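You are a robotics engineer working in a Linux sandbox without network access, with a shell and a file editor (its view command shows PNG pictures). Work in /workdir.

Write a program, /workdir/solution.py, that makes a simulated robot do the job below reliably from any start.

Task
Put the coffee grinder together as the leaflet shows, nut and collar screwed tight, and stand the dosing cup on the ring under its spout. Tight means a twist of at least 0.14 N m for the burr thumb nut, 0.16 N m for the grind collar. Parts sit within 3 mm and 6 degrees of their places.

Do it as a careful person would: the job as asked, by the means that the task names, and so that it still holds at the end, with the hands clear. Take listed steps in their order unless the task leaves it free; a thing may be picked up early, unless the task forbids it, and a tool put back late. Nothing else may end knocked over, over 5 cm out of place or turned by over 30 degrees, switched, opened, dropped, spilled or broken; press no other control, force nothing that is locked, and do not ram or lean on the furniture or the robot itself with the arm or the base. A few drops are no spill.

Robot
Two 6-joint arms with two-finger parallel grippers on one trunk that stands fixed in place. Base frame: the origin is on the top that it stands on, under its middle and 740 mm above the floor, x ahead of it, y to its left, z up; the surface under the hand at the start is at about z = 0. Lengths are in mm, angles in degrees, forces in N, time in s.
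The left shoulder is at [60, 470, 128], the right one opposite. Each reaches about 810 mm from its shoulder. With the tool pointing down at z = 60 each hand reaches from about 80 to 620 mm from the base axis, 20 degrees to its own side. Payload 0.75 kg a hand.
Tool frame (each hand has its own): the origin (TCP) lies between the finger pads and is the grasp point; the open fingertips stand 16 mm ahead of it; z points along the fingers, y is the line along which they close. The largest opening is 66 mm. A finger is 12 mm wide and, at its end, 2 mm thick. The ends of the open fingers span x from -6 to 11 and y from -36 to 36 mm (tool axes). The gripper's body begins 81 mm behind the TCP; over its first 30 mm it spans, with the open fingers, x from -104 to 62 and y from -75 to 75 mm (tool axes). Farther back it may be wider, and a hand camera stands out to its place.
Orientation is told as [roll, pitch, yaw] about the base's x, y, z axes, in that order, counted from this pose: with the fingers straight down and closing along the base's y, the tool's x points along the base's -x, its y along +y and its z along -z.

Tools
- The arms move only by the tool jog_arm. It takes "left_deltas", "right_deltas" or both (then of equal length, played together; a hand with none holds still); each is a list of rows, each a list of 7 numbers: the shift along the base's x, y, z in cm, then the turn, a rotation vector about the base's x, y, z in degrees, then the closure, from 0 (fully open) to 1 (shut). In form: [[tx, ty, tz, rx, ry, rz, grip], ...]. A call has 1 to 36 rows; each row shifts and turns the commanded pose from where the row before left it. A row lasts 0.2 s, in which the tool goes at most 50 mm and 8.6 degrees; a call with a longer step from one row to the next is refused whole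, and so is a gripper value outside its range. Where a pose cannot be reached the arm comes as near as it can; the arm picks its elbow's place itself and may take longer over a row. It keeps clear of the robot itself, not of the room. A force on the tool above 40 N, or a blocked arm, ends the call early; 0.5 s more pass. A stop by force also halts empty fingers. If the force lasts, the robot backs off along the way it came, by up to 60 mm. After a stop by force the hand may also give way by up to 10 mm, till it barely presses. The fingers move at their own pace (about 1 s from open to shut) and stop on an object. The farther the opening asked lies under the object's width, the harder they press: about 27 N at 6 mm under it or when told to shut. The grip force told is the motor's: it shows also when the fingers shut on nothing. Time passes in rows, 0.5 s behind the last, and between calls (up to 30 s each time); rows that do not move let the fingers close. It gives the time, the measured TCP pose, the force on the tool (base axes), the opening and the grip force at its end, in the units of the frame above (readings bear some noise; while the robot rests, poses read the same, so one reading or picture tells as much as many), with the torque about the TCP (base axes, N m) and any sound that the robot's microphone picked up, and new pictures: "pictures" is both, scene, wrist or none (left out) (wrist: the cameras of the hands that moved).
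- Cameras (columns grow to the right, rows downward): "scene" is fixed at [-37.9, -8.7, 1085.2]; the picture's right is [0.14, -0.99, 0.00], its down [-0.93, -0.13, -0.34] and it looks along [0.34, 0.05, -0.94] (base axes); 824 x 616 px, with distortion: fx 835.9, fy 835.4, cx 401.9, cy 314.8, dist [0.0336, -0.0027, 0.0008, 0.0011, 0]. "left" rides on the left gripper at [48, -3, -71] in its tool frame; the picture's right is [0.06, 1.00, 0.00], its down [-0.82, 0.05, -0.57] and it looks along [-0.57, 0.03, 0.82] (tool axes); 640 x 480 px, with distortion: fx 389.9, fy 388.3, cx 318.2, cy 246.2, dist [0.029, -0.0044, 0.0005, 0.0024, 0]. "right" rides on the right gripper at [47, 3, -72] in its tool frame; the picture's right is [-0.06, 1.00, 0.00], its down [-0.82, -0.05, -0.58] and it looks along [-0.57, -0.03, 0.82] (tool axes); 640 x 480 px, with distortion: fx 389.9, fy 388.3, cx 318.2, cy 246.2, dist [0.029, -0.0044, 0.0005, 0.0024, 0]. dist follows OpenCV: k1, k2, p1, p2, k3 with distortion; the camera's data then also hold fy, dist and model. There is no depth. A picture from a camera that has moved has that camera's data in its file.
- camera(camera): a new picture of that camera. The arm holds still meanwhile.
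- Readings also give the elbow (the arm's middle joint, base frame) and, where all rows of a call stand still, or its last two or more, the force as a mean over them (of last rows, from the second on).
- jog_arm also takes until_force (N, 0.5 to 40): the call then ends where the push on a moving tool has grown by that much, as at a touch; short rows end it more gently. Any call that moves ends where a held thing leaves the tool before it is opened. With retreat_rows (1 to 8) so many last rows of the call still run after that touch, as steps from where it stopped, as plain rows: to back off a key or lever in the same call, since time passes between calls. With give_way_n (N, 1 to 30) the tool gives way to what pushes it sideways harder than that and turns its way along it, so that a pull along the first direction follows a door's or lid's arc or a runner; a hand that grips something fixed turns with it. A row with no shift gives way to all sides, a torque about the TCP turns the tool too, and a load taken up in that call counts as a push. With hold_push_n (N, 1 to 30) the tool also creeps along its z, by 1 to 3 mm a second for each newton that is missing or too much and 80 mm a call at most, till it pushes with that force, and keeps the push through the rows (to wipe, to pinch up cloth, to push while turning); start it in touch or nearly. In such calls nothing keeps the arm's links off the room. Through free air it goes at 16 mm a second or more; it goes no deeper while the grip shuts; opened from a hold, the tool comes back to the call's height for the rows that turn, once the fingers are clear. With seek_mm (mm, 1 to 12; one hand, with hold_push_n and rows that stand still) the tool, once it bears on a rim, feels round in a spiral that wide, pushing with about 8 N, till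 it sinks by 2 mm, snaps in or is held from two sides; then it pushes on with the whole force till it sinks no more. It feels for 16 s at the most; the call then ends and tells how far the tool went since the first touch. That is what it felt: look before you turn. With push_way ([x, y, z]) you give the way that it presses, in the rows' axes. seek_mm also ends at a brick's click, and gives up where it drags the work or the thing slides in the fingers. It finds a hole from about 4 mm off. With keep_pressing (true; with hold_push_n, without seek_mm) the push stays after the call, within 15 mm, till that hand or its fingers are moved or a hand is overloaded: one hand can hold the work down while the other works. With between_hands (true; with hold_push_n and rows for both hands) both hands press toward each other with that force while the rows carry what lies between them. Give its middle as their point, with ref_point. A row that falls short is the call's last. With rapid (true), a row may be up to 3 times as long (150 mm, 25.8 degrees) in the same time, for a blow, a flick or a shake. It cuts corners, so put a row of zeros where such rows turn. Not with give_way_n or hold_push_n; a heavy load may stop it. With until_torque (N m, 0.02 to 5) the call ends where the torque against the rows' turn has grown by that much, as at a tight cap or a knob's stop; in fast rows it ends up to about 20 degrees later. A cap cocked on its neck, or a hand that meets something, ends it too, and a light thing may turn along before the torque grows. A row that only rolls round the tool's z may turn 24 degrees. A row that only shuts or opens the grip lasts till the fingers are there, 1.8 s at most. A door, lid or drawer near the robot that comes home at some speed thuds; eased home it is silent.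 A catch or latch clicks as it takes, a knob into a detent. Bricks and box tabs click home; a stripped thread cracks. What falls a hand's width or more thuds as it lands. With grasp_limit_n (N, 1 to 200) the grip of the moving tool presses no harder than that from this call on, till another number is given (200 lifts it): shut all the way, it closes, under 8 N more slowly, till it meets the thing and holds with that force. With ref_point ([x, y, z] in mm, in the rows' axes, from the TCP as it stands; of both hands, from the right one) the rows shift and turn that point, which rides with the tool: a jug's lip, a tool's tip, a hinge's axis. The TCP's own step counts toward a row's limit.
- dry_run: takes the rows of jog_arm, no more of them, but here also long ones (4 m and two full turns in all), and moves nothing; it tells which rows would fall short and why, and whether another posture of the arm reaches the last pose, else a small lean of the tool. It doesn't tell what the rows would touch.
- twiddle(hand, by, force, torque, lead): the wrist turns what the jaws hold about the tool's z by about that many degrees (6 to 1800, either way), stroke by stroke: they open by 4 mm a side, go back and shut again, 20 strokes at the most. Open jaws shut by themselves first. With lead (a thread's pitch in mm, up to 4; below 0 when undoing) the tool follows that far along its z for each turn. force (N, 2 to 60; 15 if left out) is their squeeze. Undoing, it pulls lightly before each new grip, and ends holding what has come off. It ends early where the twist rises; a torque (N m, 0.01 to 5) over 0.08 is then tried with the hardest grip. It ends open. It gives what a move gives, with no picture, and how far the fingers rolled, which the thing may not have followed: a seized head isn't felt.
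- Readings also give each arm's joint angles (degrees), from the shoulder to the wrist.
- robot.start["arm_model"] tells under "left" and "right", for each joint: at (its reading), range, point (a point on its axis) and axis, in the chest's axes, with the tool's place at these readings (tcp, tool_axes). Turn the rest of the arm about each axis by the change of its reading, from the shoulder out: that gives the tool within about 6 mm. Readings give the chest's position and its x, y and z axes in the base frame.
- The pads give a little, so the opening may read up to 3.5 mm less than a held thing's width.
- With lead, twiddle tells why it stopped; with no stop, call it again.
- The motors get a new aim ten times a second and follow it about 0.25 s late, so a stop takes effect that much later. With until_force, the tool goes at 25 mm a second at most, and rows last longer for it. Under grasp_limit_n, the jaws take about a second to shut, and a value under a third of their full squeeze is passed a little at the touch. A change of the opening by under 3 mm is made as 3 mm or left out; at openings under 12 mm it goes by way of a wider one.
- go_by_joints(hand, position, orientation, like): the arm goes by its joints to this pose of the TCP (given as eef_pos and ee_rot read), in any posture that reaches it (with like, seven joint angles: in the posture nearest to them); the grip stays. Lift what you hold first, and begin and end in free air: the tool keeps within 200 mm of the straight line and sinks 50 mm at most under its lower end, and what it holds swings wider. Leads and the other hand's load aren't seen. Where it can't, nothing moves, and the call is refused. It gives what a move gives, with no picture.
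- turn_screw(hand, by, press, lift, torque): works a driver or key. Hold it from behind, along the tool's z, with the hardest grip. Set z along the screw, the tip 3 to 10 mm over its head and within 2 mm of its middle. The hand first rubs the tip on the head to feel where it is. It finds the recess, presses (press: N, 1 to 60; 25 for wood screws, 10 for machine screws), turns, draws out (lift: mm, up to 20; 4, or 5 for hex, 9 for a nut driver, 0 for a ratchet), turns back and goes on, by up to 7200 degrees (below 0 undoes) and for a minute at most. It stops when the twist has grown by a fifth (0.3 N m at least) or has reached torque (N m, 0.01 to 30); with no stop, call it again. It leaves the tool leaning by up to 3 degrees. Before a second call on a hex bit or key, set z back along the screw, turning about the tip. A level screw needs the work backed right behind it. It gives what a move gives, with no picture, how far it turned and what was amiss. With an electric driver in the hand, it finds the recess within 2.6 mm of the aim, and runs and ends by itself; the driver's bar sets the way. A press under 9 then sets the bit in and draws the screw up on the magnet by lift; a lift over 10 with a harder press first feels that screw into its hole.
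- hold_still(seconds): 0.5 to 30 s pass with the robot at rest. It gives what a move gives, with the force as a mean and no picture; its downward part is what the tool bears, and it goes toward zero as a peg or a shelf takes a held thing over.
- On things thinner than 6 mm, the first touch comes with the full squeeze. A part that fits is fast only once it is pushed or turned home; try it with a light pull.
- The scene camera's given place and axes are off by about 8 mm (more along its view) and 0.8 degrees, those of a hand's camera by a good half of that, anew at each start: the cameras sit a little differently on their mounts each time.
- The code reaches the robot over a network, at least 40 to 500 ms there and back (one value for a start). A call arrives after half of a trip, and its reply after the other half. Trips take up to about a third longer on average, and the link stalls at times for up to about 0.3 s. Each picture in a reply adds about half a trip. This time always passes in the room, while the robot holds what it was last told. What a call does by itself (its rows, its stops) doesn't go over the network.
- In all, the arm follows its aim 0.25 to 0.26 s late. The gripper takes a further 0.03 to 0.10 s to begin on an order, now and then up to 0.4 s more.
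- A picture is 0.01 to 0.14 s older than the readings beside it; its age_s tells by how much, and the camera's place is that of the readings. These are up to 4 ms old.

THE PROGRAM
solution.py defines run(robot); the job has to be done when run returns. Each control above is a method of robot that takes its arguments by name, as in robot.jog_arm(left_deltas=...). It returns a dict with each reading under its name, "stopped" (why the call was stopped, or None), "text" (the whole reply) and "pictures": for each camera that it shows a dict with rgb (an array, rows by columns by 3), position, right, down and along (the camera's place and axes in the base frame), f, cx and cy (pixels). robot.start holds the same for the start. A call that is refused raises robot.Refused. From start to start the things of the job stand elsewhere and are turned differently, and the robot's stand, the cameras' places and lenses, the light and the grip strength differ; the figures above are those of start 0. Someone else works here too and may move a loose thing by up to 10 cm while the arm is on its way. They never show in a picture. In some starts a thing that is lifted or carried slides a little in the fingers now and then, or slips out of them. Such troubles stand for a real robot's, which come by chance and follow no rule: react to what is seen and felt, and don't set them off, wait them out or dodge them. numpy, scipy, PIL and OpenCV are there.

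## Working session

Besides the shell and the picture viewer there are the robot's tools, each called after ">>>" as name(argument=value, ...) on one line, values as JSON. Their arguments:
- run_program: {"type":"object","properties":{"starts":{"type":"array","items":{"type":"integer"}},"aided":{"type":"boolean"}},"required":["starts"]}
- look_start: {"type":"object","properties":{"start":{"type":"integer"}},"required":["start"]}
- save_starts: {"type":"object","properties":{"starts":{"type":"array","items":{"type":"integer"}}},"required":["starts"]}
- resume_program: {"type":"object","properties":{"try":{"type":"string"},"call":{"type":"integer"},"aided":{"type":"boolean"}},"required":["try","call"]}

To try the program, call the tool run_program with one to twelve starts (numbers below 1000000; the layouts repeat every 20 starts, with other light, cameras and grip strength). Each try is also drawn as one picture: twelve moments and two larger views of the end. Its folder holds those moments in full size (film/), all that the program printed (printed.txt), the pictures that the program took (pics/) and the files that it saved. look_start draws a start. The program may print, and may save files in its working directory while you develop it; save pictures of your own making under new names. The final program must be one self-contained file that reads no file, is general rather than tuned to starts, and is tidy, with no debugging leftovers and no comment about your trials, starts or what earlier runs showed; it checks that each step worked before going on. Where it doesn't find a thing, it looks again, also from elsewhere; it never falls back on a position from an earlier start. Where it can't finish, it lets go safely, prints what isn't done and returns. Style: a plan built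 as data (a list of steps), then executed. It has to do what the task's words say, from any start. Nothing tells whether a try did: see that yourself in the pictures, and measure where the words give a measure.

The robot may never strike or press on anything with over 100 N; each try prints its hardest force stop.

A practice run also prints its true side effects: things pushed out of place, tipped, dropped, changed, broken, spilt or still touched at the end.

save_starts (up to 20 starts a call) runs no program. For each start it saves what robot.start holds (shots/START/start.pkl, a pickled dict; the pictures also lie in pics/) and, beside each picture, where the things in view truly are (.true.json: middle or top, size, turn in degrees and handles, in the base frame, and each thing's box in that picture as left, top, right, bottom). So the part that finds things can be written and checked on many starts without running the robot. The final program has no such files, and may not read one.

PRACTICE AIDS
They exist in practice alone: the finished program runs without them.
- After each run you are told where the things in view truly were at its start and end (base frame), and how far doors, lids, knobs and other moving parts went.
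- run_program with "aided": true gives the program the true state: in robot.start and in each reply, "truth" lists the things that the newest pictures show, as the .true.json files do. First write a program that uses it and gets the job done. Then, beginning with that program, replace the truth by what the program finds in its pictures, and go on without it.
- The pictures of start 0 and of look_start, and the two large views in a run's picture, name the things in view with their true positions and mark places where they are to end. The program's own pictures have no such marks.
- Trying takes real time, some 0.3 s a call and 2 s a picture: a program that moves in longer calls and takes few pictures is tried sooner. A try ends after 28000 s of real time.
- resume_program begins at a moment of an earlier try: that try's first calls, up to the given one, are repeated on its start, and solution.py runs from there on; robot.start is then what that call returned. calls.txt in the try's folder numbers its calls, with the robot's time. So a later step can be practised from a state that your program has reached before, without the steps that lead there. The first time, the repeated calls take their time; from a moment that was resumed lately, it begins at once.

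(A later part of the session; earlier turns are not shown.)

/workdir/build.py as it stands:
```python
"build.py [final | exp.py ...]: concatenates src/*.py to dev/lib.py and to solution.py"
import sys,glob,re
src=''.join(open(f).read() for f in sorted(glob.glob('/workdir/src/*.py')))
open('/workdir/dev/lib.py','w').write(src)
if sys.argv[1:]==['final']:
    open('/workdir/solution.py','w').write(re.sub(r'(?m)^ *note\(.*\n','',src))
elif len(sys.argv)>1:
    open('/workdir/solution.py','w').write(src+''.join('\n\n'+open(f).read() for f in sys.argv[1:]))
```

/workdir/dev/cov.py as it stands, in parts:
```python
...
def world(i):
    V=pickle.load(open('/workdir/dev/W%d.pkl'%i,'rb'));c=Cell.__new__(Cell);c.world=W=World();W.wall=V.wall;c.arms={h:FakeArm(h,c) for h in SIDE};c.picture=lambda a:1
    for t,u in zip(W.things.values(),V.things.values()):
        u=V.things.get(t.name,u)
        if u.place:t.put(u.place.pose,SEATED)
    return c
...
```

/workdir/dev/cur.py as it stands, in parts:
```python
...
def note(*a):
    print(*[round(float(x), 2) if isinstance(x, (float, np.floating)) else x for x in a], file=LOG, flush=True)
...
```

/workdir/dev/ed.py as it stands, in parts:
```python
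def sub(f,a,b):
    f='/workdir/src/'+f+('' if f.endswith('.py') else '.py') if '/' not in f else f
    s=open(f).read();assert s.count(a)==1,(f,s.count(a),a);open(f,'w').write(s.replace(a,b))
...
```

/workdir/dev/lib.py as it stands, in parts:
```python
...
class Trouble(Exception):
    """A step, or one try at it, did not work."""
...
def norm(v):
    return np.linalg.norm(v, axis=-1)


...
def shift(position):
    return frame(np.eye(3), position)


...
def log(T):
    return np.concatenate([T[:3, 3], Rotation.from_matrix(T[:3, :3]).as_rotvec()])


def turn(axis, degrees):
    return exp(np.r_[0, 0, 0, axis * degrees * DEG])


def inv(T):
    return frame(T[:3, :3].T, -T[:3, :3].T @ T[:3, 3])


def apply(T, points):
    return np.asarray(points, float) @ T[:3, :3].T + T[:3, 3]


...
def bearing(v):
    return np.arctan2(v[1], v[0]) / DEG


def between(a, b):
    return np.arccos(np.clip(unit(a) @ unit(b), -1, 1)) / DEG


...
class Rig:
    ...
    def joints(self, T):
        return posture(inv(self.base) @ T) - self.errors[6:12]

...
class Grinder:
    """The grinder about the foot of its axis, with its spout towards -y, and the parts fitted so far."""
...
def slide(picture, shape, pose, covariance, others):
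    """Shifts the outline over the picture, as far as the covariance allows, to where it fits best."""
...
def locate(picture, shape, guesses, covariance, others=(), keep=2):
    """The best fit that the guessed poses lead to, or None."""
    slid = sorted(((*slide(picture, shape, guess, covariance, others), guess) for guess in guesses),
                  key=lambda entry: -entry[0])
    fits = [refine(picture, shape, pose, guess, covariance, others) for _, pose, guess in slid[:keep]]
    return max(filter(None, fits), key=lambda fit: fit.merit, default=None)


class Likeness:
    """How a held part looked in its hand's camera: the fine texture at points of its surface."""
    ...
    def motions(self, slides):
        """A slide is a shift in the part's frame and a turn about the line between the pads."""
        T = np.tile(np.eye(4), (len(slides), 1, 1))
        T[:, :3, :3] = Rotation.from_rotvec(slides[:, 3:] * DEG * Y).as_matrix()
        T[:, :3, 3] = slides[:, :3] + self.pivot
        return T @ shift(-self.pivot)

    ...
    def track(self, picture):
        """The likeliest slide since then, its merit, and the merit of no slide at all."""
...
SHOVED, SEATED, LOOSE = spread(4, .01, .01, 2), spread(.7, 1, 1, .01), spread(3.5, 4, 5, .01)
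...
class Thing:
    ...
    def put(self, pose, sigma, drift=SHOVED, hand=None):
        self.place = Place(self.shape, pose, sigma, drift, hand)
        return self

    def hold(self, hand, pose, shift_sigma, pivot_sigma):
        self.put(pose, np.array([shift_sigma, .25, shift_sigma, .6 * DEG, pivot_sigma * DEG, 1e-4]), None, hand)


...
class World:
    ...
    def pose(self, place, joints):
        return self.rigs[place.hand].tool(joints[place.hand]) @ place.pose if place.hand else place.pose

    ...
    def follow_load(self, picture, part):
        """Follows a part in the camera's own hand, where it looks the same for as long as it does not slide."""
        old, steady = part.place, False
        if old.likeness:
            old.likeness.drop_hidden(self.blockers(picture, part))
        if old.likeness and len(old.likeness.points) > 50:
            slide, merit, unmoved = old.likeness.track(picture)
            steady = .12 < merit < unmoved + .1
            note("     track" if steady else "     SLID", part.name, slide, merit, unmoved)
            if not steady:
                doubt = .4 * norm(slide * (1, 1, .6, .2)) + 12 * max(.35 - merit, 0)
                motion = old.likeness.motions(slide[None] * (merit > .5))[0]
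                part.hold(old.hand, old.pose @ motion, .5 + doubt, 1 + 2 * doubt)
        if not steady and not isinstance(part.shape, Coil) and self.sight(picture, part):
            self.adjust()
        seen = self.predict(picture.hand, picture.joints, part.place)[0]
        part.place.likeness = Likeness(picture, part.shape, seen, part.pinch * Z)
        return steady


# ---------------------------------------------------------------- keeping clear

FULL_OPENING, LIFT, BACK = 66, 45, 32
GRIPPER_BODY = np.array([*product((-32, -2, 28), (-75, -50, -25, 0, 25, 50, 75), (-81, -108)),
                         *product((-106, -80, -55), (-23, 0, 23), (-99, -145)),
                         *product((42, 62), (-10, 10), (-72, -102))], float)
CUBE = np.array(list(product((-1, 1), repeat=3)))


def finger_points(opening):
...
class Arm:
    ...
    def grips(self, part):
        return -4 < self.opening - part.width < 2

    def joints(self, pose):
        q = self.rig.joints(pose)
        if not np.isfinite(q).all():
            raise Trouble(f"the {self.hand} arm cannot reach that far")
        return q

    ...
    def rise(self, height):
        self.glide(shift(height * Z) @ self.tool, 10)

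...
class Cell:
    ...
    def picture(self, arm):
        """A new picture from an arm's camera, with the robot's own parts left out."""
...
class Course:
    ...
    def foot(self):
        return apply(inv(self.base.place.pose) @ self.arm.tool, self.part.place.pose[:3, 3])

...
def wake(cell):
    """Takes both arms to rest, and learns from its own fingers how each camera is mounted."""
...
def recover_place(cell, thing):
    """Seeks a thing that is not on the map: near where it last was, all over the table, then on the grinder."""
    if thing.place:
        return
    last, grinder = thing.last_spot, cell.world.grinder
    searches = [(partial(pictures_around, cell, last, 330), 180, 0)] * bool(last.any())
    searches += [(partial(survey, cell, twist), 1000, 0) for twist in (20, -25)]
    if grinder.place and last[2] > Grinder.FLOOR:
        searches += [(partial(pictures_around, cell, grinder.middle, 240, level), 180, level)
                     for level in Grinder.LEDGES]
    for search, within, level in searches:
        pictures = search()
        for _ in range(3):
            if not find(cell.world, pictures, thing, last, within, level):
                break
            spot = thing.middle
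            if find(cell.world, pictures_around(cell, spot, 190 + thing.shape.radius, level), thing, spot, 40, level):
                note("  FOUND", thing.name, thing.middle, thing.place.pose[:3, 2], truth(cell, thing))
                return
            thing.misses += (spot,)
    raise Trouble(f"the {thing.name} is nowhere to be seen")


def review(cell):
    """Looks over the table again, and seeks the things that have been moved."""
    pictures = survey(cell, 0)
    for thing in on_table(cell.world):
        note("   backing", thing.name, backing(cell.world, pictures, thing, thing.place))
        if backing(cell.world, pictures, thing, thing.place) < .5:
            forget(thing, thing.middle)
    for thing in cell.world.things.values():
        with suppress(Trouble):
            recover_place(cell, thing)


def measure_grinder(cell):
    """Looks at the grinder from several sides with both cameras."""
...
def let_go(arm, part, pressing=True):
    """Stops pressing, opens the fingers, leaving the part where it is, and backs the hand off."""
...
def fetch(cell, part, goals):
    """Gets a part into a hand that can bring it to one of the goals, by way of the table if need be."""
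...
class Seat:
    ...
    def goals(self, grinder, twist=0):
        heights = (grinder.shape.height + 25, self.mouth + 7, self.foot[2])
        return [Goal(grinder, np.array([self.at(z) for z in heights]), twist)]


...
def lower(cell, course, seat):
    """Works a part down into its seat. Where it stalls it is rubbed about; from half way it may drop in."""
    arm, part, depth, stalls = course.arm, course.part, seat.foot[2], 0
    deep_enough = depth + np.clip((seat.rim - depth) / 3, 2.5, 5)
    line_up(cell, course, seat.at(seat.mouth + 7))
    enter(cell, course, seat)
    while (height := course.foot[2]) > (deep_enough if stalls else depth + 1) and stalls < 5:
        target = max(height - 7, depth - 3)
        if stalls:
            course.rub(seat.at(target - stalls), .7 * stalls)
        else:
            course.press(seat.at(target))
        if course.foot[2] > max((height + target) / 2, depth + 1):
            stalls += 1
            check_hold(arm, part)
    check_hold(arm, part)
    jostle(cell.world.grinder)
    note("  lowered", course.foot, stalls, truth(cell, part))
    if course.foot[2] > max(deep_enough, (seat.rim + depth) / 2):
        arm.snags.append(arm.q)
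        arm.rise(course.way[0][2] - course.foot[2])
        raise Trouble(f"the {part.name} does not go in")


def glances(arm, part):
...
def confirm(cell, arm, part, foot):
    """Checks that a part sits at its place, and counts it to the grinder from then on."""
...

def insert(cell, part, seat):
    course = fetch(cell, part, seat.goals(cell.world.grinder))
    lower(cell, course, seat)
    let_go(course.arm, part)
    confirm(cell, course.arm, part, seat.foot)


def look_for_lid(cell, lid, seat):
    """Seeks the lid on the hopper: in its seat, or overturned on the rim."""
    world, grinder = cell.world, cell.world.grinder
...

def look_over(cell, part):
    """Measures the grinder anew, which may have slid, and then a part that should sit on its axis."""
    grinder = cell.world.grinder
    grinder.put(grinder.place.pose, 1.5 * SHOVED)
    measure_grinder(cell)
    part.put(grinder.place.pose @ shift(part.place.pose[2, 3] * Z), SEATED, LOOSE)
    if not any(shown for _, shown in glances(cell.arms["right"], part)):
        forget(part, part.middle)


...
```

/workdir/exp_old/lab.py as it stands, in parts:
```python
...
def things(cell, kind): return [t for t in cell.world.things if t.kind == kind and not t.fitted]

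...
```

View /workdir/pics/b.png

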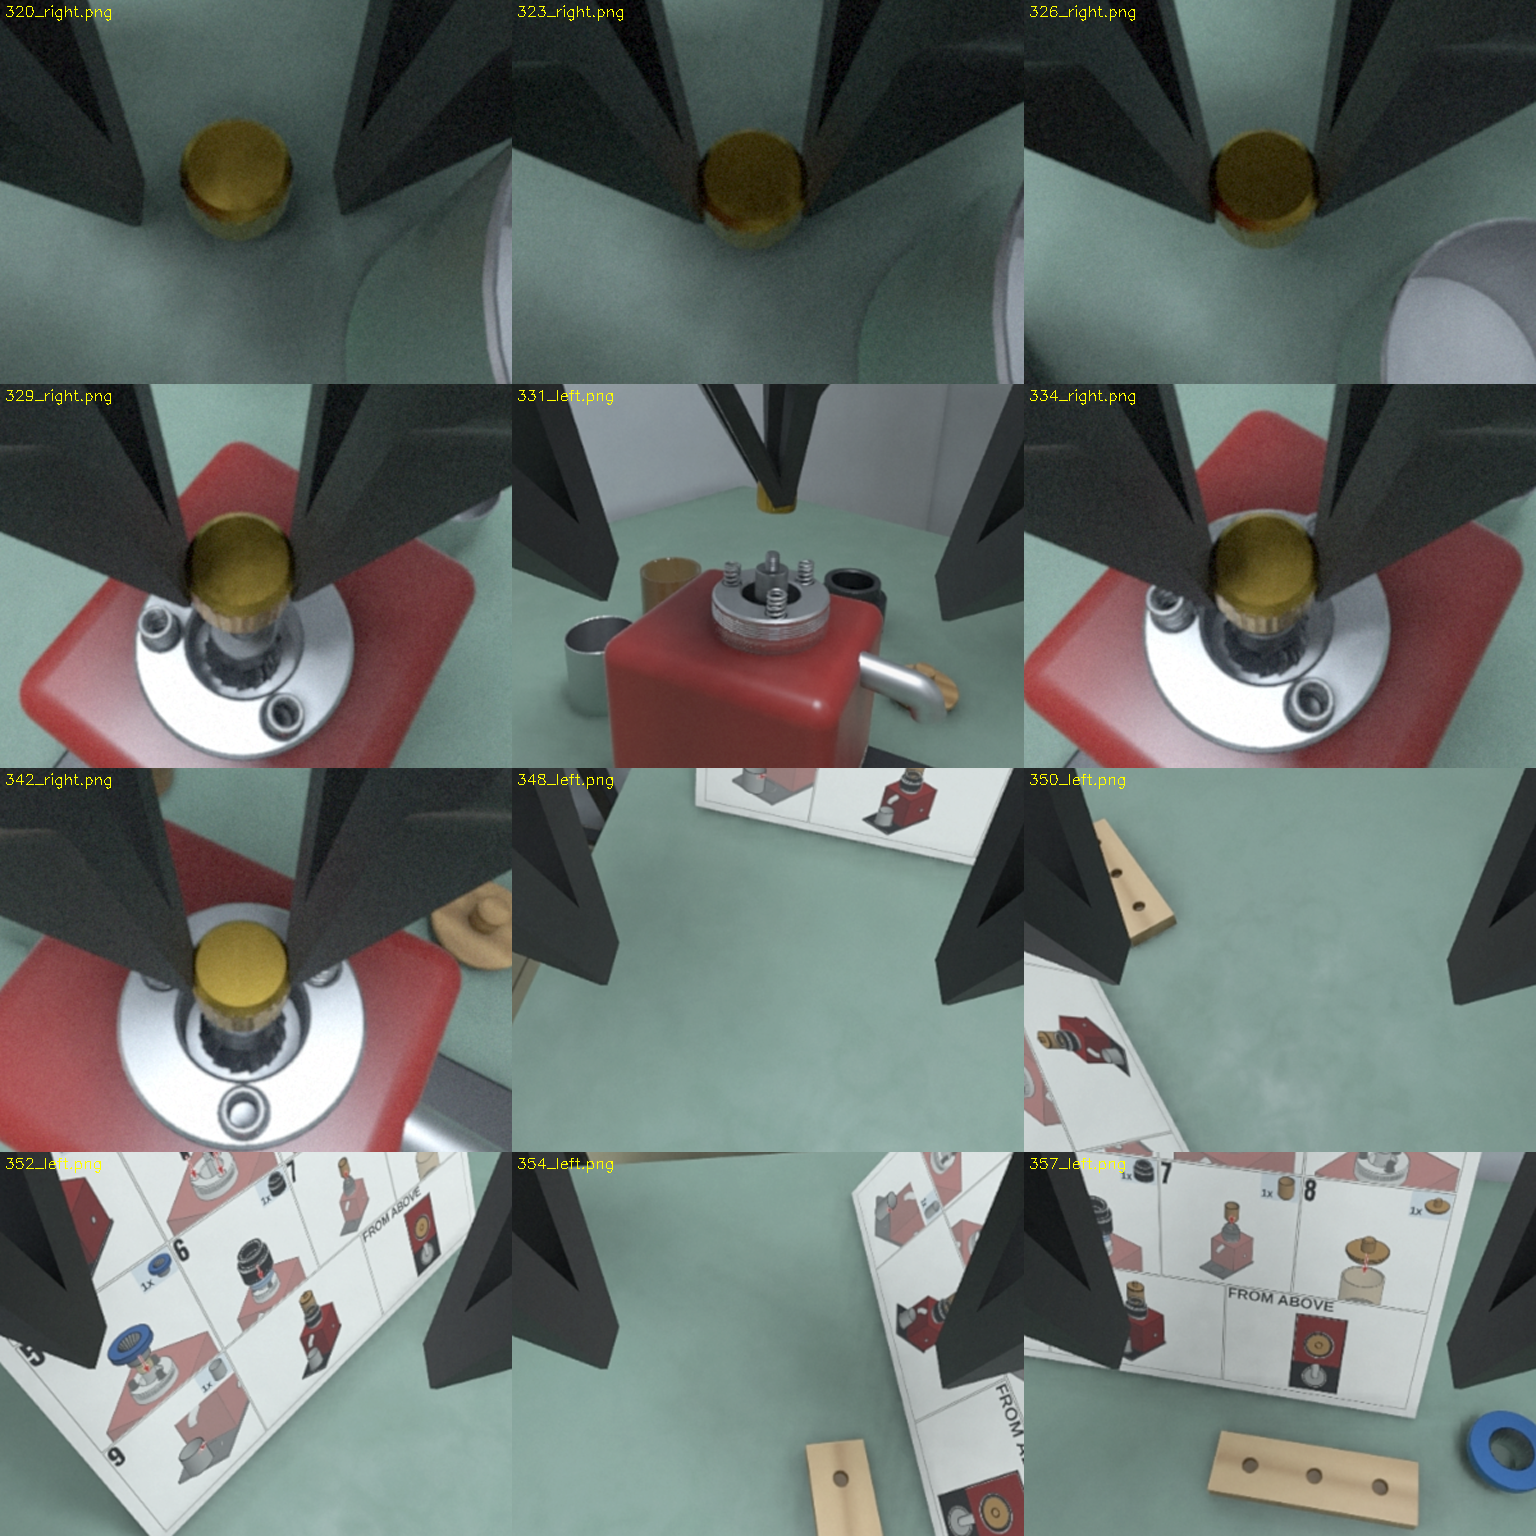

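View /workdir/pics/a.png

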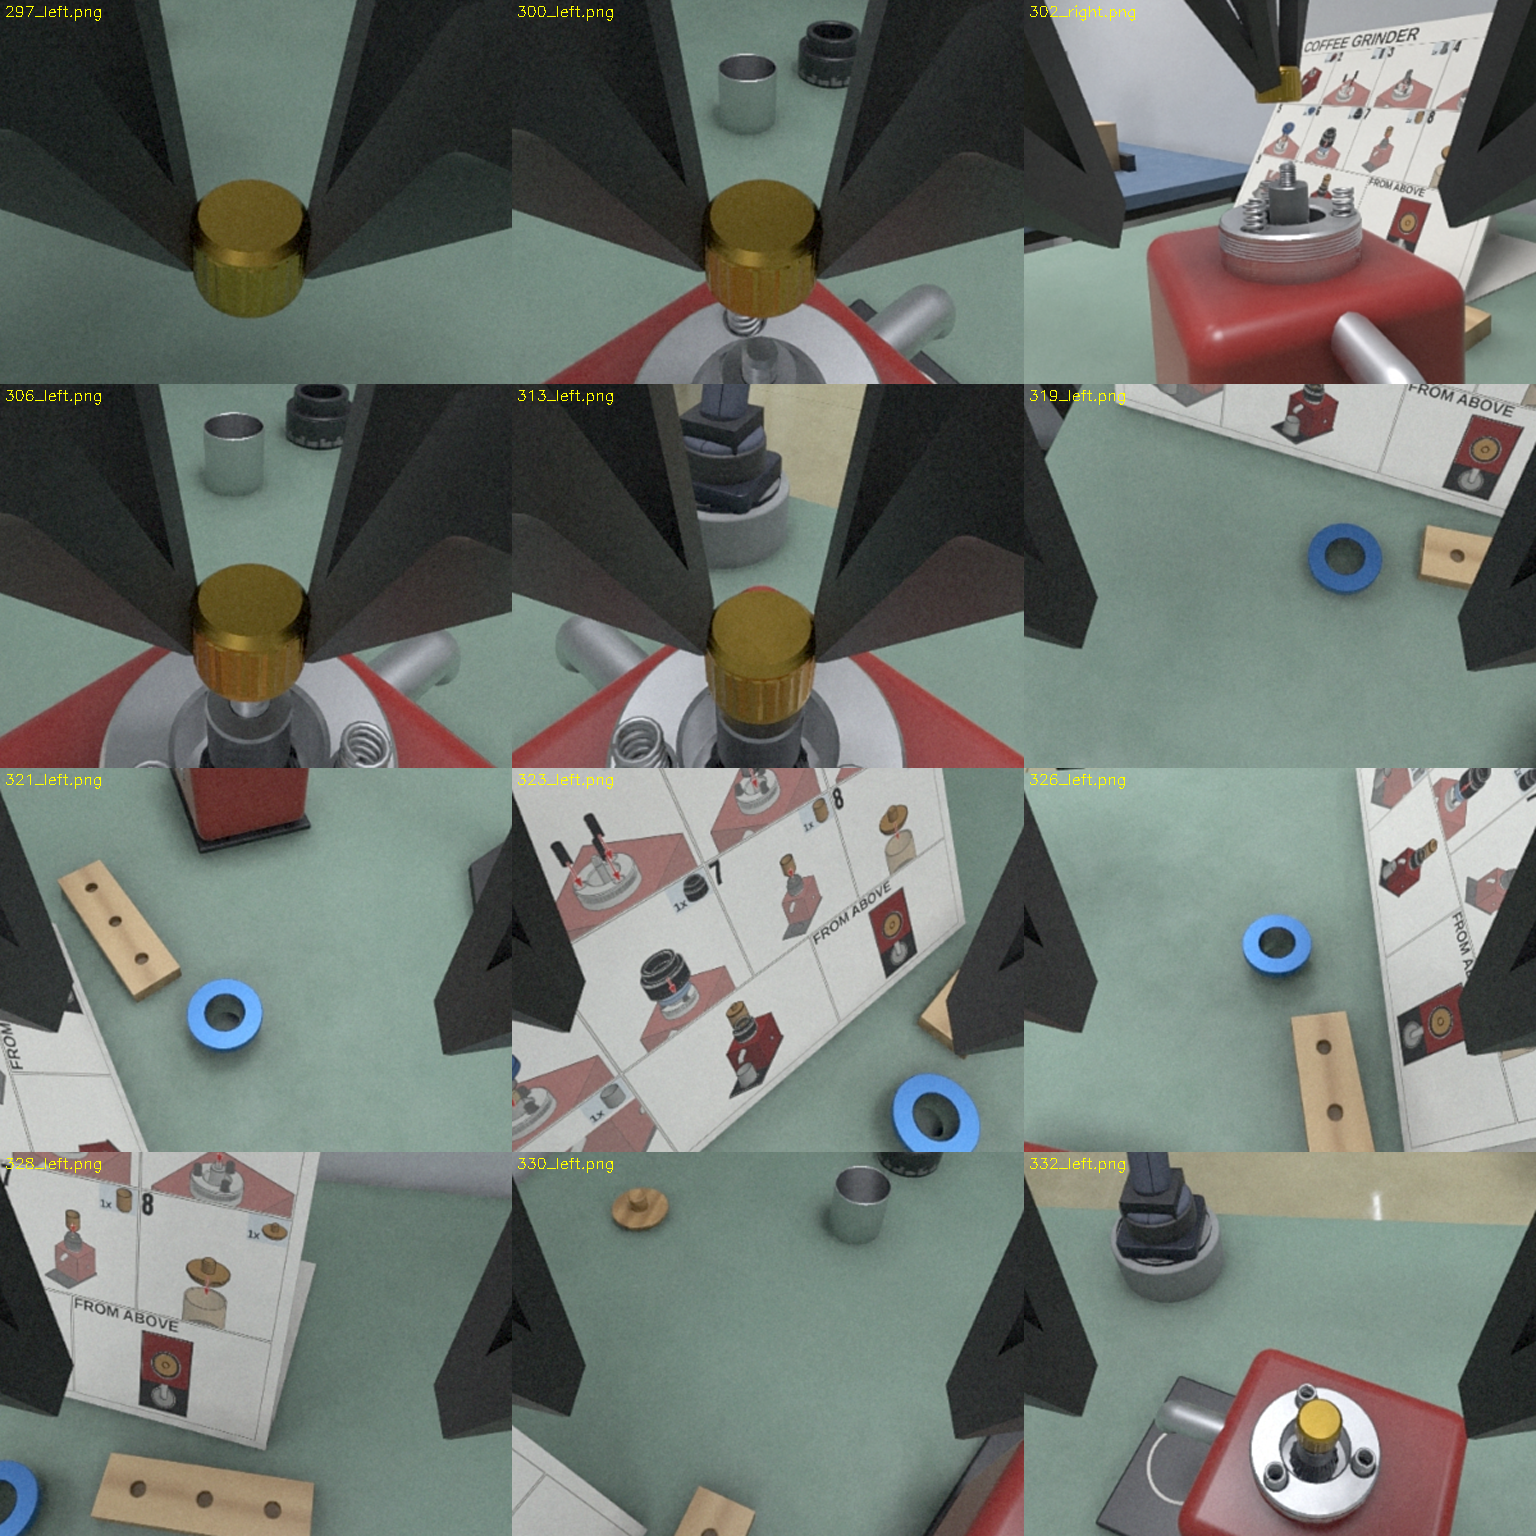

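```bash
cd /workdir; python3 build.py >/dev/null; grep -n "class Likeness" -A62 src/30_vision.py; grep -n "class Course" -A60 src/60_planning.py src/50_motion.py | cut -d- -f3- | head -80; grep -h "turned\|pulled" runs/072_*/log.txt | cut -c1-150 | head -48
```

```text
227:class Likeness:
228-    """How a held part looked in its hand's camera: the fine texture at points of its surface."""
229-    SLIDES = np.array(list(product(np.arange(-5, 5.1, .8), [0], np.arange(-9, 9.1, .6), range(-24, 25, 3))))
230-    NUDGES = np.array(list(product((0, -1, 1), repeat=4))) * (1, .5, 1, 4)
231-
232-    def __init__(self, picture, shape, pose, pivot):
233-        self.pose, self.pivot = pose, pivot
234-        outline = picture.project(apply(pose, shape.skin))
235-        pixels = np.stack(np.meshgrid(*np.linspace(outline.min(0), outline.max(0), 64).T), -1).reshape(-1, 2)
236-        rays = picture.rays(pixels) @ pose[:3, :3]
237-        points = np.tile(inv(pose)[:3, 3], (len(rays), 1))
238-        for _ in range(25):
239-            points += rays * np.minimum(shape.distance(points), 50)[:, None]
240-        points = points[(shape.distance(points) < .2) & picture.usable(pixels)]
241-        self.points = np.random.default_rng(0).permutation(points)
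242-        self.texture = self.sample(picture, np.zeros((1, 4)), None)[0]
243-
244-    def drop_hidden(self, others):
245-        rows = unhidden(np.c_[self.points, self.texture], self.pose, others)
246-        self.points, self.texture = rows[:, :3], rows[:, 3]
247-
248-    def motions(self, slides):
249-        """A slide is a shift in the part's frame and a turn about the line between the pads."""
250-        T = np.tile(np.eye(4), (len(slides), 1, 1))
251-        T[:, :3, :3] = Rotation.from_rotvec(slides[:, 3:] * DEG * Y).as_matrix()
252-        T[:, :3, 3] = slides[:, :3] + self.pivot
253-        return T @ shift(-self.pivot)
254-
255-    def sample(self, picture, slides, count):
256-        poses = self.pose @ self.motions(slides)
257-        pixels = picture.project(self.points[:count] @ poses[:, :3, :3].swapaxes(1, 2) + poses[:, None, :3, 3])
258-        return np.tanh(5 * cv2.remap(picture.texture, np.float32(pixels), None, cv2.INTER_LINEAR))
259-
260-    def merits(self, picture, slides, count=None):
261-        then = unit(self.texture[:count])
262-        batches = np.array_split(slides, 1 + len(slides) // 400)
263-        agreement = [unit(self.sample(picture, some, count)) @ then for some in batches]
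264-        return np.concatenate(agreement) - .02 * norm(slides * (2, 3, .5, .3))
265-
266-    def track(self, picture):
267-        """The likeliest slide since then, its merit, and the merit of no slide at all."""
268-        results = []
269-        for slide in [np.zeros(4), *self.SLIDES[np.argsort(-self.merits(picture, self.SLIDES, 400))[:4]]]:
270-            for step in (.4, .4, .2, .2, .1):
271-                merits = self.merits(picture, slide + step * self.NUDGES)
272-                slide = slide + step * self.NUDGES[merits.argmax()]
273-            results.append((slide, merits.max()))
274-        return *max(results, key=itemgetter(1)), self.merits(picture, np.zeros((1, 4)))[0]
src/60_planning.py:53:class Course:
    """How an arm brings the part that it holds along a way; points are in the base's frame."""
    arm: Arm
    part: Thing
    base: Thing
    way: np.ndarray
    spin: float

    @property
    def foot(self):
        return apply(inv(self.base.place.pose) @ self.arm.tool, self.part.place.pose[:3, 3])

    def tool(self, foot, turned=0):
        return self.base.place.pose @ shift(foot) @ turn(Z, self.spin - turned) @ inv(self.part.place.pose)

    def glide(self, foot, across, along):
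        if norm(self.foot - foot) > 6:
            self.arm.glide(self.tool(foot))
        self.arm.settle(self.tool(foot), self.part.place.pose[:3, 3], across, along)

    def press(self, *feet):
        self.arm.push([self.arm.joints(self.tool(foot)) for foot in feet])
        note("   press", feet[-1], "->", self.foot, self.arm.opening, self.arm.reading("force"))

    def rub(self, foot, radius):
        self.press(*circle(foot, radius, 10)[:, :3], foot)


def planning_room(arm, part, opening):
    return Room(arm.cell.world, arm.hand, RESTING, min(opening, FULL_OPENING), [part])


def effort(arm, room, poses, tight=False):
    """How awkward it is at each spin to pass through these tool poses; infinite where it cannot be done.

    An arm with a load has some leeway, since no grip comes out just as it was planned.
    """
    least_comfort, least_gap = (-3, -.5) if tight else (-3, .4) if arm.load else (0, 1)
    paths, efforts = arm.rig.joints(np.stack(poses, 1)), np.full(len(poses[0]), np.inf)
    reached = comfort(paths).min(1) >= least_comfort
    paths, spare = paths[reached], comfort(paths[reached]).min(1)
    gaps = room.clearance(paths.reshape(-1, 6)).reshape(paths.shape[:2])
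    cost = ((8 / (abs(gaps) + 1)).sum(1) + np.where(spare > 0, 12 / (3 + abs(spare)), 4 - spare)
            + abs(paths[..., [3, 5]]).max(1).sum(1) / (90 * DEG)
            + sum(4 * np.exp(-(norm(paths - snag).min(1) / (25 * DEG)) ** 2) for snag in arm.snags))
    efforts[reached] = np.where(gaps.min(1) >= least_gap, cost, np.inf)
    return efforts


def efforts_round(arm, room, base, feet, hold):
    """The efforts of taking a part's foot through points of a base's frame, and of backing off."""
    poses = [base.place.pose @ shift(foot) @ SPUN @ hold for foot in feet]
    return effort(arm, room, poses + [poses[-1] @ shift(-back * Z) for back in (12, BACK)])


def best_grasp(arm, part, hold, skew, tight):
    """The easiest stance at which to take a part with this grip, as (effort, grasp).

    A fallen part may be taken askew; the pads then turn it on the table as they close.
    """
    pose, pivot = part.place.pose, shift(apply(hold, PINCH))
   turned [  0.48   0.67 168.17] 18.9
   pulled [  0.23   0.34 168.02] T: inG true [ -0.   0. 176.] est [  0.2   0.5 175.6] tilt 0 yaw 134.0
   turned [  0.78   0.25 140.53] 56.4
   pulled [  0.66  -0.26 140.43] T: inG true [ -0.   0. 167.] est [  0.5  -0.2 166.2] tilt 0 yaw -160.0
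   turned [  0.13  -0.49 167.8 ] 18.8
   pulled [  0.01  -0.32 168.09] T: inG true [  1.1  -0.2 176. ] est [  0.1  -0.4 175.6] tilt 0 yaw 78.0
   turned [ -0.29   0.17 140.84] 55.8
   pulled [ -0.76   0.14 141.06] T: inG true [ -0.8   0.2 167. ] est [ -0.6   0.4 166.9] tilt 0 yaw -169.0
   turned [ -0.51  -1.29 167.57] 18.8
   pulled [ -1.45  -0.31 168.28] T: inG true [  1.    1.1 176. ] est [ -1.4  -0.4 175.8] tilt 0 yaw 168.0
   turned [ -0.1   -1.   140.51] 55.8
   pulled [  0.06   0.46 140.84] T: inG true [  1.    0.1 167. ] est [ -0.1  -0.1 166.6] tilt 0 yaw -110.0
   turned [  0.42  -0.17 167.52] 18.9
   pulled [  0.1   -0.27 167.82] T: inG true [ -0.5   0.  176. ] est [  0.3  -0.2 175.4] tilt 0 yaw -141.0
   turned [ -0.05  -0.21 140.58] 56.3
   pulled [ -0.18  -0.44 140.42] T: inG true [ -0.5   0.  167. ] est [ -0.2  -0.3 166.2] tilt 0 yaw -161.0
   turned [ -0.07  -0.13 167.95] 18.8
   pulled [  0.18  -0.08 168.12] T: inG true [  0.1  -0.2 176. ] est [  0.   -0.  175.7] tilt 0 yaw 162.0
   turned [  0.32  -0.01 140.72] 56.4
   pulled [  0.76  -0.23 141.08] T: inG true [  0.1  -0.2 167. ] est [  0.4  -0.3 166.9] tilt 0 yaw 109.0
   turned [  0.44  -0.54 167.96] 18.8
   pulled [ -0.45   0.61 169.31] T: inG true [ -0.6   0.3 176. ] est [ -0.4   0.6 176.9] tilt 0 yaw -43.0
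   turned [ -0.13   1.22 140.8 ] 55.7
   pulled [ -1.42   1.33 141.12] T: inG true [  0.6   1.1 168. ] est [ -1.1   1.6 166.9] tilt 0 yaw -165.0
   turned [ -0.33  -0.25 169.29] 18.9
   pulled [ -4.11  -0.15 170.46] T: inG true [  0.4   1.6 176. ] est [ -4.   -0.1 178. ] tilt 1 yaw -8.0
   turned [ -0.62   0.1  140.83] 56.3
   pulled [ -0.73   0.3  141.15] T: inG true [  0.5   0.6 167. ] est [ -0.5   0.4 167. ] tilt 0 yaw 27.0
   turned [ -0.92   1.99 167.97] 18.9
   pulled [ -0.33   0.68 167.86] T: inG true [ -0.1   0.2 176. ] est [ -0.4   0.8 175.4] tilt 0 yaw -57.0
   turned [ -0.66  -1.74 142.89] 55.5
   pulled [  3.95   1.02 153.9 ] T: inG true [  3.4  -0.2 180. ] est [  3.   -0.3 179.6] tilt 4 yaw 126.0
   turned [  1.12   1.02 140.74] 55.5
   pulled [  1.82  -0.45 141.59] T: inG true [  1.4  -0.  168. ] est [  2.1  -0.2 167.4] tilt 1 yaw 124.0
   turned [  0.23  -0.27 167.66] 18.7
   pulled [  0.11  -0.3  167.87] T: inG true [  0.   0. 176.] est [  0.2  -0.3 175.4] tilt 0 yaw 102.0
   turned [ -0.19  -0.15 140.62] 56.4
   pulled [ -0.26  -0.44 140.7 ] T: inG true [  0.   0. 167.] est [ -0.2  -0.2 166.5] tilt 0 yaw -89.0
   turned [  0.45  -0.67 167.53] 19.0
   pulled [  0.29  -0.54 167.64] T: inG true [  0.2   0.5 176. ] est [  0.3  -0.6 175.2] tilt 0 yaw 162.0
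   turned [ -0.07   0.18 140.67] 56.5
   pulled [ -0.13   0.96 140.46] T: inG true [  0.2   0.5 167. ] est [ -0.    0.  166.2] tilt 0 yaw 139.0
   turned [ -1.13  -0.46 167.55] 18.9
   pulled [ -0.81  -0.2  167.8 ] T: inG true [ -0.3  -0.3 176. ] est [ -0.8  -0.3 175.3] tilt 0 yaw 119.0
   turned [ -0.08  -0.19 140.61] 55.7
   pulled [  0.34  -0.11 140.66] T: inG true [ -0.3  -0.3 167. ] est [  0.4  -0.1 166.5] tilt 0 yaw 102.0
   turned [  0.07   0.04 167.39] 18.8
   pulled [ -0.03  -0.41 167.84] T: inG true [  0.2  -0.1 176. ] est [  0.   -0.3 175.4] tilt 0 yaw 9.0
```

```bash
cd /workdir; cat > dev/pull.py <<'EOF'
import sys;sys.path.insert(0,'/workdir/dev')
import lib as M,off,numpy as np,cv2
M.note=lambda *a:None
for run,a,b,c in (('076_start476',300,306,313),('076_start495',329,334,342)):
    W,_=off.wake(M,run)
    P=[off.picture(M,W,run,n,19) for n in (a,b,c)];h=P[0].hand;rig=W.rigs[h]
    print(run,h)
    L=None
    for n,p in zip((a,b,c),P):
        tool=rig.tool(p.joints[h]);up=M.inv(tool)[:3,:3]@M.Z
        if L is None:
            pinch=M.apply(tool,M.PINCH);pose=M.inv(tool)@M.shift(pinch-8.5*M.Z)@M.turn(M.Z,M.bearing(tool[:3,1])-90)
        seen=M.inv(rig.mount)@pose
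        fit=M.locate(p,M.NUT,[seen@M.shift(d*M.Z) for d in (-6,-3,0,3)],np.diag(np.array([2,.5,2,.01,.1,1e-4])**2))
        got=rig.mount@fit.pose
        print(n,'pinch',M.apply(tool,M.PINCH),'fit',round(fit.support,2),'foot',(tool@got)[:3,3],'rel',M.log(M.inv(pose)@got)/[1,1,1,M.DEG,M.DEG,M.DEG], 'tilt',round(M.between(tool[:3,2],-M.Z)))
        if L: print('    track',L.track(p))
        else: pose=got
        L=M.Likeness(p,M.NUT,M.inv(rig.mount)@got,8.5*M.Z)
EOF
python3 dev/pull.py; sed -n 268,290p runs/076_start476/calls.txt | tr '\n' ';'; grep -n "def push" -A22 src/50_motion.py;  grep -n "def rise" -A12 src/50_motion.py; grep -n "def grips" -A8 src/50_motion.py; grep -n "def look" -A10 src/50_motion.py
```

```text
076_start476 left
300 pinch [224.61 130.18 211.76] fit 0.81 foot [224.98 129.76 202.86] rel [ 0.55  0.12 -0.4   0.69 -2.99  0.  ] tilt 21
306 pinch [224.77 129.09 189.84] fit 0.82 foot [225.25 128.69 180.85] rel [ 0.11  0.01 -0.09  0.04 -0.06  0.  ] tilt 21
    track (array([0., 0., 0., 0.]), np.float64(0.6666691303253174), np.float64(0.6666691899299622))
313 pinch [226.39 129.91 183.7 ] fit 0.79 foot [227.31 129.69 168.3 ] rel [-0.07  0.19 -6.51  0.4  -0.14 -0.  ] tilt 15
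    track (array([ 1.1, -0.1, -7.2, -3.4]), np.float64(0.23532885611801652), np.float64(-0.03921985626220703))
076_start495 right
329 pinch [ 267.66 -139.87  199.99] fit 0.73 foot [ 267.66 -139.86  191.88] rel [ 0.01  0.01  0.39 -0.44 -1.45 -0.  ] tilt 8
334 pinch [ 267.48 -141.04  181.25] fit 0.73 foot [ 267.46 -140.86  171.84] rel [ 0.11  0.02 -1.31  0.3   1.05 -0.  ] tilt 8
    track (array([-0. ,  0. ,  0.3,  0. ]), np.float64(0.7717438549995423), np.float64(0.7504319548606873))
342 pinch [ 268.83 -141.4   181.67] fit 0.79 foot [ 267.7  -139.86  167.04] rel [-2.26 -0.06 -6.44 -0.05  3.47 -0.  ] tilt 8
    track (array([-1.  , -0.15, -5.7 , -3.4 ]), np.float64(0.422115946974866), np.float64(-0.2713150680065155))
268 543.7 s jog_arm;269 544.7 s jog_arm;270 546.4 s jog_arm;271 548.8 s jog_arm;272 550.6 s go_by_joints;273 555.2 s jog_arm;274 557.3 s jog_arm;275 558.3 s jog_arm;276 562.9 s jog_arm;277 563.9 s jog_arm;278 567.0 s jog_arm;279 568.1 s jog_arm;280 572.4 s jog_arm;281 573.4 s jog_arm;282 576.4 s jog_arm;283 577.3 s jog_arm;284 580.3 s jog_arm;285 581.3 s jog_arm;286 585.2 s jog_arm;287 586.2 s jog_arm;288 591.5 s jog_arm;289 592.5 s jog_arm;290 595.1 s jog_arm;225:    def push(self, path, pace=4):
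226-        """Aims along these postures; the soft joints give way to whatever the hand meets."""
227-        headings = np.diff([self.q, *path], axis=0)
228-        aims = [self.lead(q, heading * (abs(heading) > .06 * DEG)) for q, heading in zip(path, headings)]
229-        stopped = self.play(aims + aims[-1:], pace)
230-        if stopped:
231-            self.snags.append(path[-1])
232-            raise Trouble(f"the {self.hand} arm stopped: {stopped}")
233-
234-    def move(self, path, pace=45):
235-        """Moves through free air along these postures."""
236-        before = [self.q, *path]
237-        self.push(path, pace)
238-        if self.anchored:
239-            self.learn(before[-2], abs(path[-1] - before[0]).max())
240-
241-    def line(self, pose):
242-        """Postures that take the tool straight to a pose."""
243-        start = self.tool
244-        way = log(inv(start) @ pose)
245-        count = 1 + int(norm(way[:3]) / 20 + norm(way[3:]) / (10 * DEG))
246-        return [self.joints(start @ exp(way * share)) for share in np.linspace(0, 1, count + 1)[1:]]
247-
309:    def rise(self, height):
310-        self.glide(shift(height * Z) @ self.tool, 10)
311-
312-    def rest(self):
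313-        if abs(self.q - RESTING[self.hand]).max() > 3 * DEG:
314-            self.travel(RESTING[self.hand])
315-
316-    def set_opening(self, opening, **options):
317-        closure = float(np.clip(1 - opening / FULL_OPENING, 0, 1))
318-        if closure != self.closure or options:
319-            self.closure = closure
320-            self.play([self.aim] * 2, **options)
321-
148:    def grips(self, part):
149-        return -4 < self.opening - part.width < 2
150-
151-    def joints(self, pose):
152-        q = self.rig.joints(pose)
153-        if not np.isfinite(q).all():
154-            raise Trouble(f"the {self.hand} arm cannot reach that far")
155-        return q
156-
358:    def look(self, arm, *things):
359-        """Takes a picture and corrects the map by it; tells for each thing whether it shows."""
360-        picture = self.picture(arm)
361-        return [self.world.follow(picture, thing) for thing in things]
```

```bash
cd /workdir; cat dev/ed.py; grep -n "class Fit" -A22 src/30_vision.py; grep -n "^def locate" -A32 src/30_vision.py; grep -n "LIFT\b" src/*.py | head -4; grep -n "class Grinder" -A40 src/20_shapes.py
```

```text
def sub(f,a,b):
    f='/workdir/src/'+f+('' if f.endswith('.py') else '.py') if '/' not in f else f
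    s=open(f).read();assert s.count(a)==1,(f,s.count(a),a);open(f,'w').write(s.replace(a,b))
def cut(f,start,end,b):
    "replaces from start up to (not including) end; end None = to the file's end"
    f='/workdir/src/'+f+('' if f.endswith('.py') else '.py') if '/' not in f else f
    s=open(f).read();assert s.count(start)==1,(f,s.count(start),start);i=s.index(start);j=len(s) if end is None else s.index(end,i+1);open(f,'w').write(s[:i]+b+s[j:])
149:class Fit:
150-    """A pose in the camera's frame; the picture asks for rows @ twist = values."""
151-    pose: np.ndarray
152-    rows: np.ndarray
153-    values: np.ndarray
154-    support: float
155-    count: int
156-    surprise: float
157-
158-    @property
159-    def merit(self):
160-        return self.support - .003 * self.surprise ** 2
161-
162-
163-def slide(picture, shape, pose, covariance, others):
164-    """Shifts the outline over the picture, as far as the covariance allows, to where it fits best."""
165-    lines = visible_edges(shape, pose, others)
166-    if len(lines) < 12:
167-        return 0, pose
168-    pixels, normals = imaged(picture, pose, lines[::1 + len(lines) // 160])
169-    slopes = pixel_slopes(picture, pose, np.tile(shape.centre, (2, 1)), np.eye(2))
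170-    doubt = slopes @ covariance @ slopes.T + .25 * np.eye(2)
171-    span = np.minimum(3.5 * np.sqrt(np.diag(doubt)), 70).astype(int) // 2
219:def locate(picture, shape, guesses, covariance, others=(), keep=2):
220-    """The best fit that the guessed poses lead to, or None."""
221-    slid = sorted(((*slide(picture, shape, guess, covariance, others), guess) for guess in guesses),
222-                  key=lambda entry: -entry[0])
223-    fits = [refine(picture, shape, pose, guess, covariance, others) for _, pose, guess in slid[:keep]]
224-    return max(filter(None, fits), key=lambda fit: fit.merit, default=None)
225-
226-
227-class Likeness:
228-    """How a held part looked in its hand's camera: the fine texture at points of its surface."""
229-    SLIDES = np.array(list(product(np.arange(-5, 5.1, .8), [0], np.arange(-9, 9.1, .6), range(-24, 25, 3))))
230-    NUDGES = np.array(list(product((0, -1, 1), repeat=4))) * (1, .5, 1, 4)
231-
232-    def __init__(self, picture, shape, pose, pivot):
233-        self.pose, self.pivot = pose, pivot
234-        outline = picture.project(apply(pose, shape.skin))
235-        pixels = np.stack(np.meshgrid(*np.linspace(outline.min(0), outline.max(0), 64).T), -1).reshape(-1, 2)
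236-        rays = picture.rays(pixels) @ pose[:3, :3]
237-        points = np.tile(inv(pose)[:3, 3], (len(rays), 1))
238-        for _ in range(25):
239-            points += rays * np.minimum(shape.distance(points), 50)[:, None]
240-        points = points[(shape.distance(points) < .2) & picture.usable(pixels)]
241-        self.points = np.random.default_rng(0).permutation(points)
242-        self.texture = self.sample(picture, np.zeros((1, 4)), None)[0]
243-
244-    def drop_hidden(self, others):
245-        rows = unhidden(np.c_[self.points, self.texture], self.pose, others)
246-        self.points, self.texture = rows[:, :3], rows[:, 3]
247-
248-    def motions(self, slides):
249-        """A slide is a shift in the part's frame and a turn about the line between the pads."""
250-        T = np.tile(np.eye(4), (len(slides), 1, 1))
251-        T[:, :3, :3] = Rotation.from_rotvec(slides[:, 3:] * DEG * Y).as_matrix()
src/50_motion.py:5:FULL_OPENING, LIFT, BACK = 66, 45, 32
src/60_planning.py:118:                     [poses @ shift(-back * Z) for back in (0, 12, BACK, 60)] + [shift(LIFT * Z) @ poses], tight)
src/60_planning.py:170:    return Goal(Thing("table", None, []).put(pose, None), np.outer((LIFT, 6, 1.5), pose[2, :3]))
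src/70_skills.py:159:        if arm.room().clearance(arm.rig.joints(shift(LIFT * Z) @ arm.tool))[0] > 15:
149:class Grinder:
150-    """The grinder about the foot of its axis, with its spout towards -y, and the parts fitted so far."""
151-    SEAT, FLOOR, POCKET_FLOOR, SHAFT_TOP = 146.1, 126.9, 133.1, 169.3
152-    LEDGES = 127, 10.3
153-    POCKETS = [apply(turn(Z, angle), 24 * X) for angle in (90, 210, 330)]
154-    RING = np.array([0, -93.3, 10.3])
155-    SPOUT = [(0, -50, 104), (0, -83, 99), (0, -91, 89)]
156-    plate = Box([0, -28.6, 5.5], [61.1, 106.3, 4.8], 2)
157-    body = Box([0, 9.8, 68], [57.7, 64.5, 59], 12.2)
158-    seat = Turned([(0, 120), (31.9, 120), (31.9, SEAT), (16.55, SEAT), (16.55, FLOOR), (3.85, FLOOR),
159-                   (3.85, SHAFT_TOP - .6), (3.2, SHAFT_TOP), (0, SHAFT_TOP)], rims=[2, 3, 4, 6], sides=[])
160-    centre, widest, flaw = np.array([0, -20., 70]), 60, .12
161-
162-    def __init__(self):
163-        self.parts, self.skin = [], np.vstack([self.plate.skin, self.body.skin, self.seat.skin])
164-        self.radius, self.height = 150, self.SHAFT_TOP
165-
166-    def add(self, shape, foot):
167-        self.parts.append((shape, foot))
168-        self.wrap(np.vstack([self.skin, shape.skin + foot]))
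169-
170-    def remove_last(self):
171-        shape, _ = self.parts.pop()
172-        self.wrap(self.skin[:-len(shape.skin)])
173-
174-    def wrap(self, skin):
175-        self.skin, self.radius, self.height = skin, norm(skin - self.centre).max(), skin[:, 2].max()
176-
177-    def edges(self, eye):
178-        lines = [part.edges(eye) for part in (self.plate, self.body, self.seat)]
179-        lines += [shape.edges(eye - foot) + np.r_[foot, 0, 0, 0] for shape, foot in self.parts]
180-        lines += [circle(self.RING, radius, 40) for radius in (27.95, 30.85)]
181-        for pocket in self.POCKETS:
182-            lines += [circle(pocket + z * Z, 5.2, 20) for z in (self.SEAT, self.POCKET_FLOOR)]
183-        return np.vstack(lines + flanks(0 * Z, (3.85, 136), (3.85, 167), eye, 10))
184-
185-    def distance(self, points):
186-        seat, depth = self.seat.distance(points), points[..., 2] - self.POCKET_FLOOR
187-        for pocket in self.POCKETS:
188-            seat = np.maximum(seat, np.minimum(5.2 - norm(points[..., :2] - pocket[:2]), depth))
189-        spout = [capsule_distance(points, a, b, 10.5) for a, b in zip(self.SPOUT, self.SPOUT[1:])]
```

```bash
cd /workdir; cat > /tmp/e1.py <<'EOF'
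import sys;sys.path.insert(0,'/workdir/dev')
from ed import sub,cut
sub('40_world','''            if not steady:
                doubt = .4 * norm(slide * (1, 1, .6, .2)) + 12 * max(.35 - merit, 0)
                motion = old.likeness.motions(slide[None] * (merit > .5))[0]
                part.hold(old.hand, old.pose @ motion, .5 + doubt, 1 + 2 * doubt)
''','''            if not steady:
                self.shift_load(picture, part, slide, merit)
''')
sub('40_world','''        part.place.likeness = Likeness(picture, part.shape, seen, part.pinch * Z)
        return steady''','''        part.place.likeness = Likeness(picture, part.shape, seen, part.pinch * Z)
        return steady

    def shift_load(self, picture, part, slide, merit):
        """Enters a slide in the hand. If the texture leaves it in doubt, the edges have to speak for it."""
        old, doubt, options = part.place, .4 * norm(slide * (1, 1, .6, .2)) + 12 * max(.35 - merit, 0), []
        shares = [1] if merit > .5 else [0] if isinstance(part.shape, Coil) else [0, 1]
        for share, motion in zip(shares, old.likeness.motions(np.outer(shares, slide))):
            part.hold(old.hand, old.pose @ motion, .5 + doubt, 1 + 2 * doubt)
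            fit = self.fit(picture, part)
            options.append((max(fit.merit if fit else 0, .5) - .05 * share, part.place))
        note("     options", [o[0] for o in options])
        part.place = max(options, key=itemgetter(0))[1]''')
sub('70_skills','''    if grinder.place and last[2] > Grinder.FLOOR:
        searches += [(partial(pictures_around, cell, grinder.middle, 240, level), 180, level)
                     for level in Grinder.LEDGES]
''','''    searches += [(partial(pictures_around, cell, grinder.middle, 240, level), 180, level)
                 for level in Grinder.LEDGES if grinder.place and last[2] > level + 20]
''')
sub('70_skills','''def review(cell):''','''def may_be_seated(cell, part):
    """Seeks a part that is not on the map. Lost over the grinder and lying nowhere, it may have dropped into place."""
    try:
        recover_place(cell, part)
    except Trouble:
        if part.last_spot[2] < Grinder.FLOOR:
            raise
    return not part.place


def review(cell):''')
sub('70_skills','''def insert(cell, part, seat):
    course = fetch(cell, part, seat.goals(cell.world.grinder))
    lower(cell, course, seat)
    let_go(course.arm, part)
    confirm(cell, course.arm, part, seat.foot)
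''','''def insert(cell, part, seat):
    if may_be_seated(cell, part):
        confirm(cell, cell.arms["right"], part, seat.foot)
        return
    course = fetch(cell, part, seat.goals(cell.world.grinder))
    lower(cell, course, seat)
    let_go(course.arm, part)
    confirm(cell, course.arm, part, seat.foot)
''')
sub('70_skills','''def look_over(cell, part):
    """Measures the grinder anew, which may have slid, and then a part that should sit on its axis."""
    grinder = cell.world.grinder
    grinder.put(grinder.place.pose, 1.5 * SHOVED)
    measure_grinder(cell)
    part.put(grinder.place.pose @ shift(part.place.pose[2, 3] * Z), SEATED, LOOSE)
''','''def look_over(cell, part, height):
    """Measures the grinder anew, which may have slid, and then a part that should sit at this height on its axis."""
    grinder = cell.world.grinder
    grinder.put(grinder.place.pose, 1.5 * SHOVED)
    measure_grinder(cell)
    part.put(grinder.place.pose @ shift(height * Z), SEATED, LOOSE)
''')
sub('70_skills','''        look_over(cell, part)
    if height_on_axis''','''        look_over(cell, part, part.place.pose[2, 3])
    elif may_be_seated(cell, part):
        look_over(cell, part, np.clip(part.last_spot[2] - part.shape.centre[2], thread.end, thread.start.foot[2]))
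    if height_on_axis''')
sub('70_skills','''        arm.rise(course.way[0][2] - course.foot[2])
        raise Trouble(f"the {part.name} has not caught its thread")
    let_go(arm, part)''','''        arm.rise(course.way[0][2] - course.foot[2])
        if arm.grips(part):
            raise Trouble(f"the {part.name} has not caught its thread")
    let_go(arm, part)''')
EOF
python3 /tmp/e1.py; python3 build.py; cat > dev/pull2.py <<'EOF'
import sys;sys.path.insert(0,'/workdir/dev')
import lib,final_g,off,numpy as np,cv2
lib.note=lambda *a:print('     ',*a) if 'options' in a[0] or 'SLID' in a[0] else None
for M in (final_g,lib):
  for run,a,b,c in (('076_start476',300,306,313),('076_start495',329,334,342)):
    W,_=off.wake(M,run);nut=W.things['thumb nut']
    P=[off.picture(M,W,run,n,19) for n in (a,b,c)];h=P[0].hand;rig=W.rigs[h]
    tool=rig.tool(P[0].joints[h]);pose=M.inv(tool)@M.shift(M.apply(tool,M.PINCH)-8.5*M.Z)@M.turn(M.Z,M.bearing(tool[:3,1])-90)
    nut.hold(h,pose,.6,1)
    for n,p in zip((a,b,c),P):
        W.follow_load(p,nut);print(M.__name__,run,n,M.log(M.inv(pose)@nut.place.pose)/[1,1,1,M.DEG,M.DEG,M.DEG])
EOF
python3 dev/pull2.py
```

```text
final_g 076_start476 300 [ 0.04  0.05 -0.07  0.32 -1.77  0.  ]
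final_g 076_start476 306 [ 0.04  0.05 -0.07  0.32 -1.77  0.  ]
final_g 076_start476 313 [ 0.28  0.22 -6.31  0.54 -3.07  0.  ]
final_g 076_start495 329 [ 0.03  0.01  0.07 -0.25 -0.89 -0.  ]
final_g 076_start495 334 [ 0.03  0.01  0.07 -0.25 -0.89 -0.  ]
final_g 076_start495 342 [-2.66 -0.02 -4.04 -0.3   1.8  -0.01]
lib 076_start476 300 [ 0.04  0.05 -0.07  0.32 -1.77  0.  ]
lib 076_start476 306 [ 0.04  0.05 -0.07  0.32 -1.77  0.  ]
           SLID thumb nut [ 1.2 -0.1 -6.9 -4. ] 0.2199813832664993 -0.03063329586770451
           options [np.float64(0.7817876748931574), np.float64(0.7349512014624637)]
lib 076_start476 313 [ 0.28  0.22 -6.31  0.54 -3.07  0.  ]
lib 076_start495 329 [ 0.03  0.01  0.07 -0.25 -0.89 -0.  ]
lib 076_start495 334 [ 0.03  0.01  0.07 -0.25 -0.89 -0.  ]
           SLID thumb nut [-1.  -0.1 -5.7 -3.4] 0.4443752488560158 -0.2872235870722352
           options [np.float64(0.7757173498451575), np.float64(0.736140209806253)]
lib 076_start495 342 [-2.66 -0.02 -4.04 -0.3   1.8  -0.01]
```

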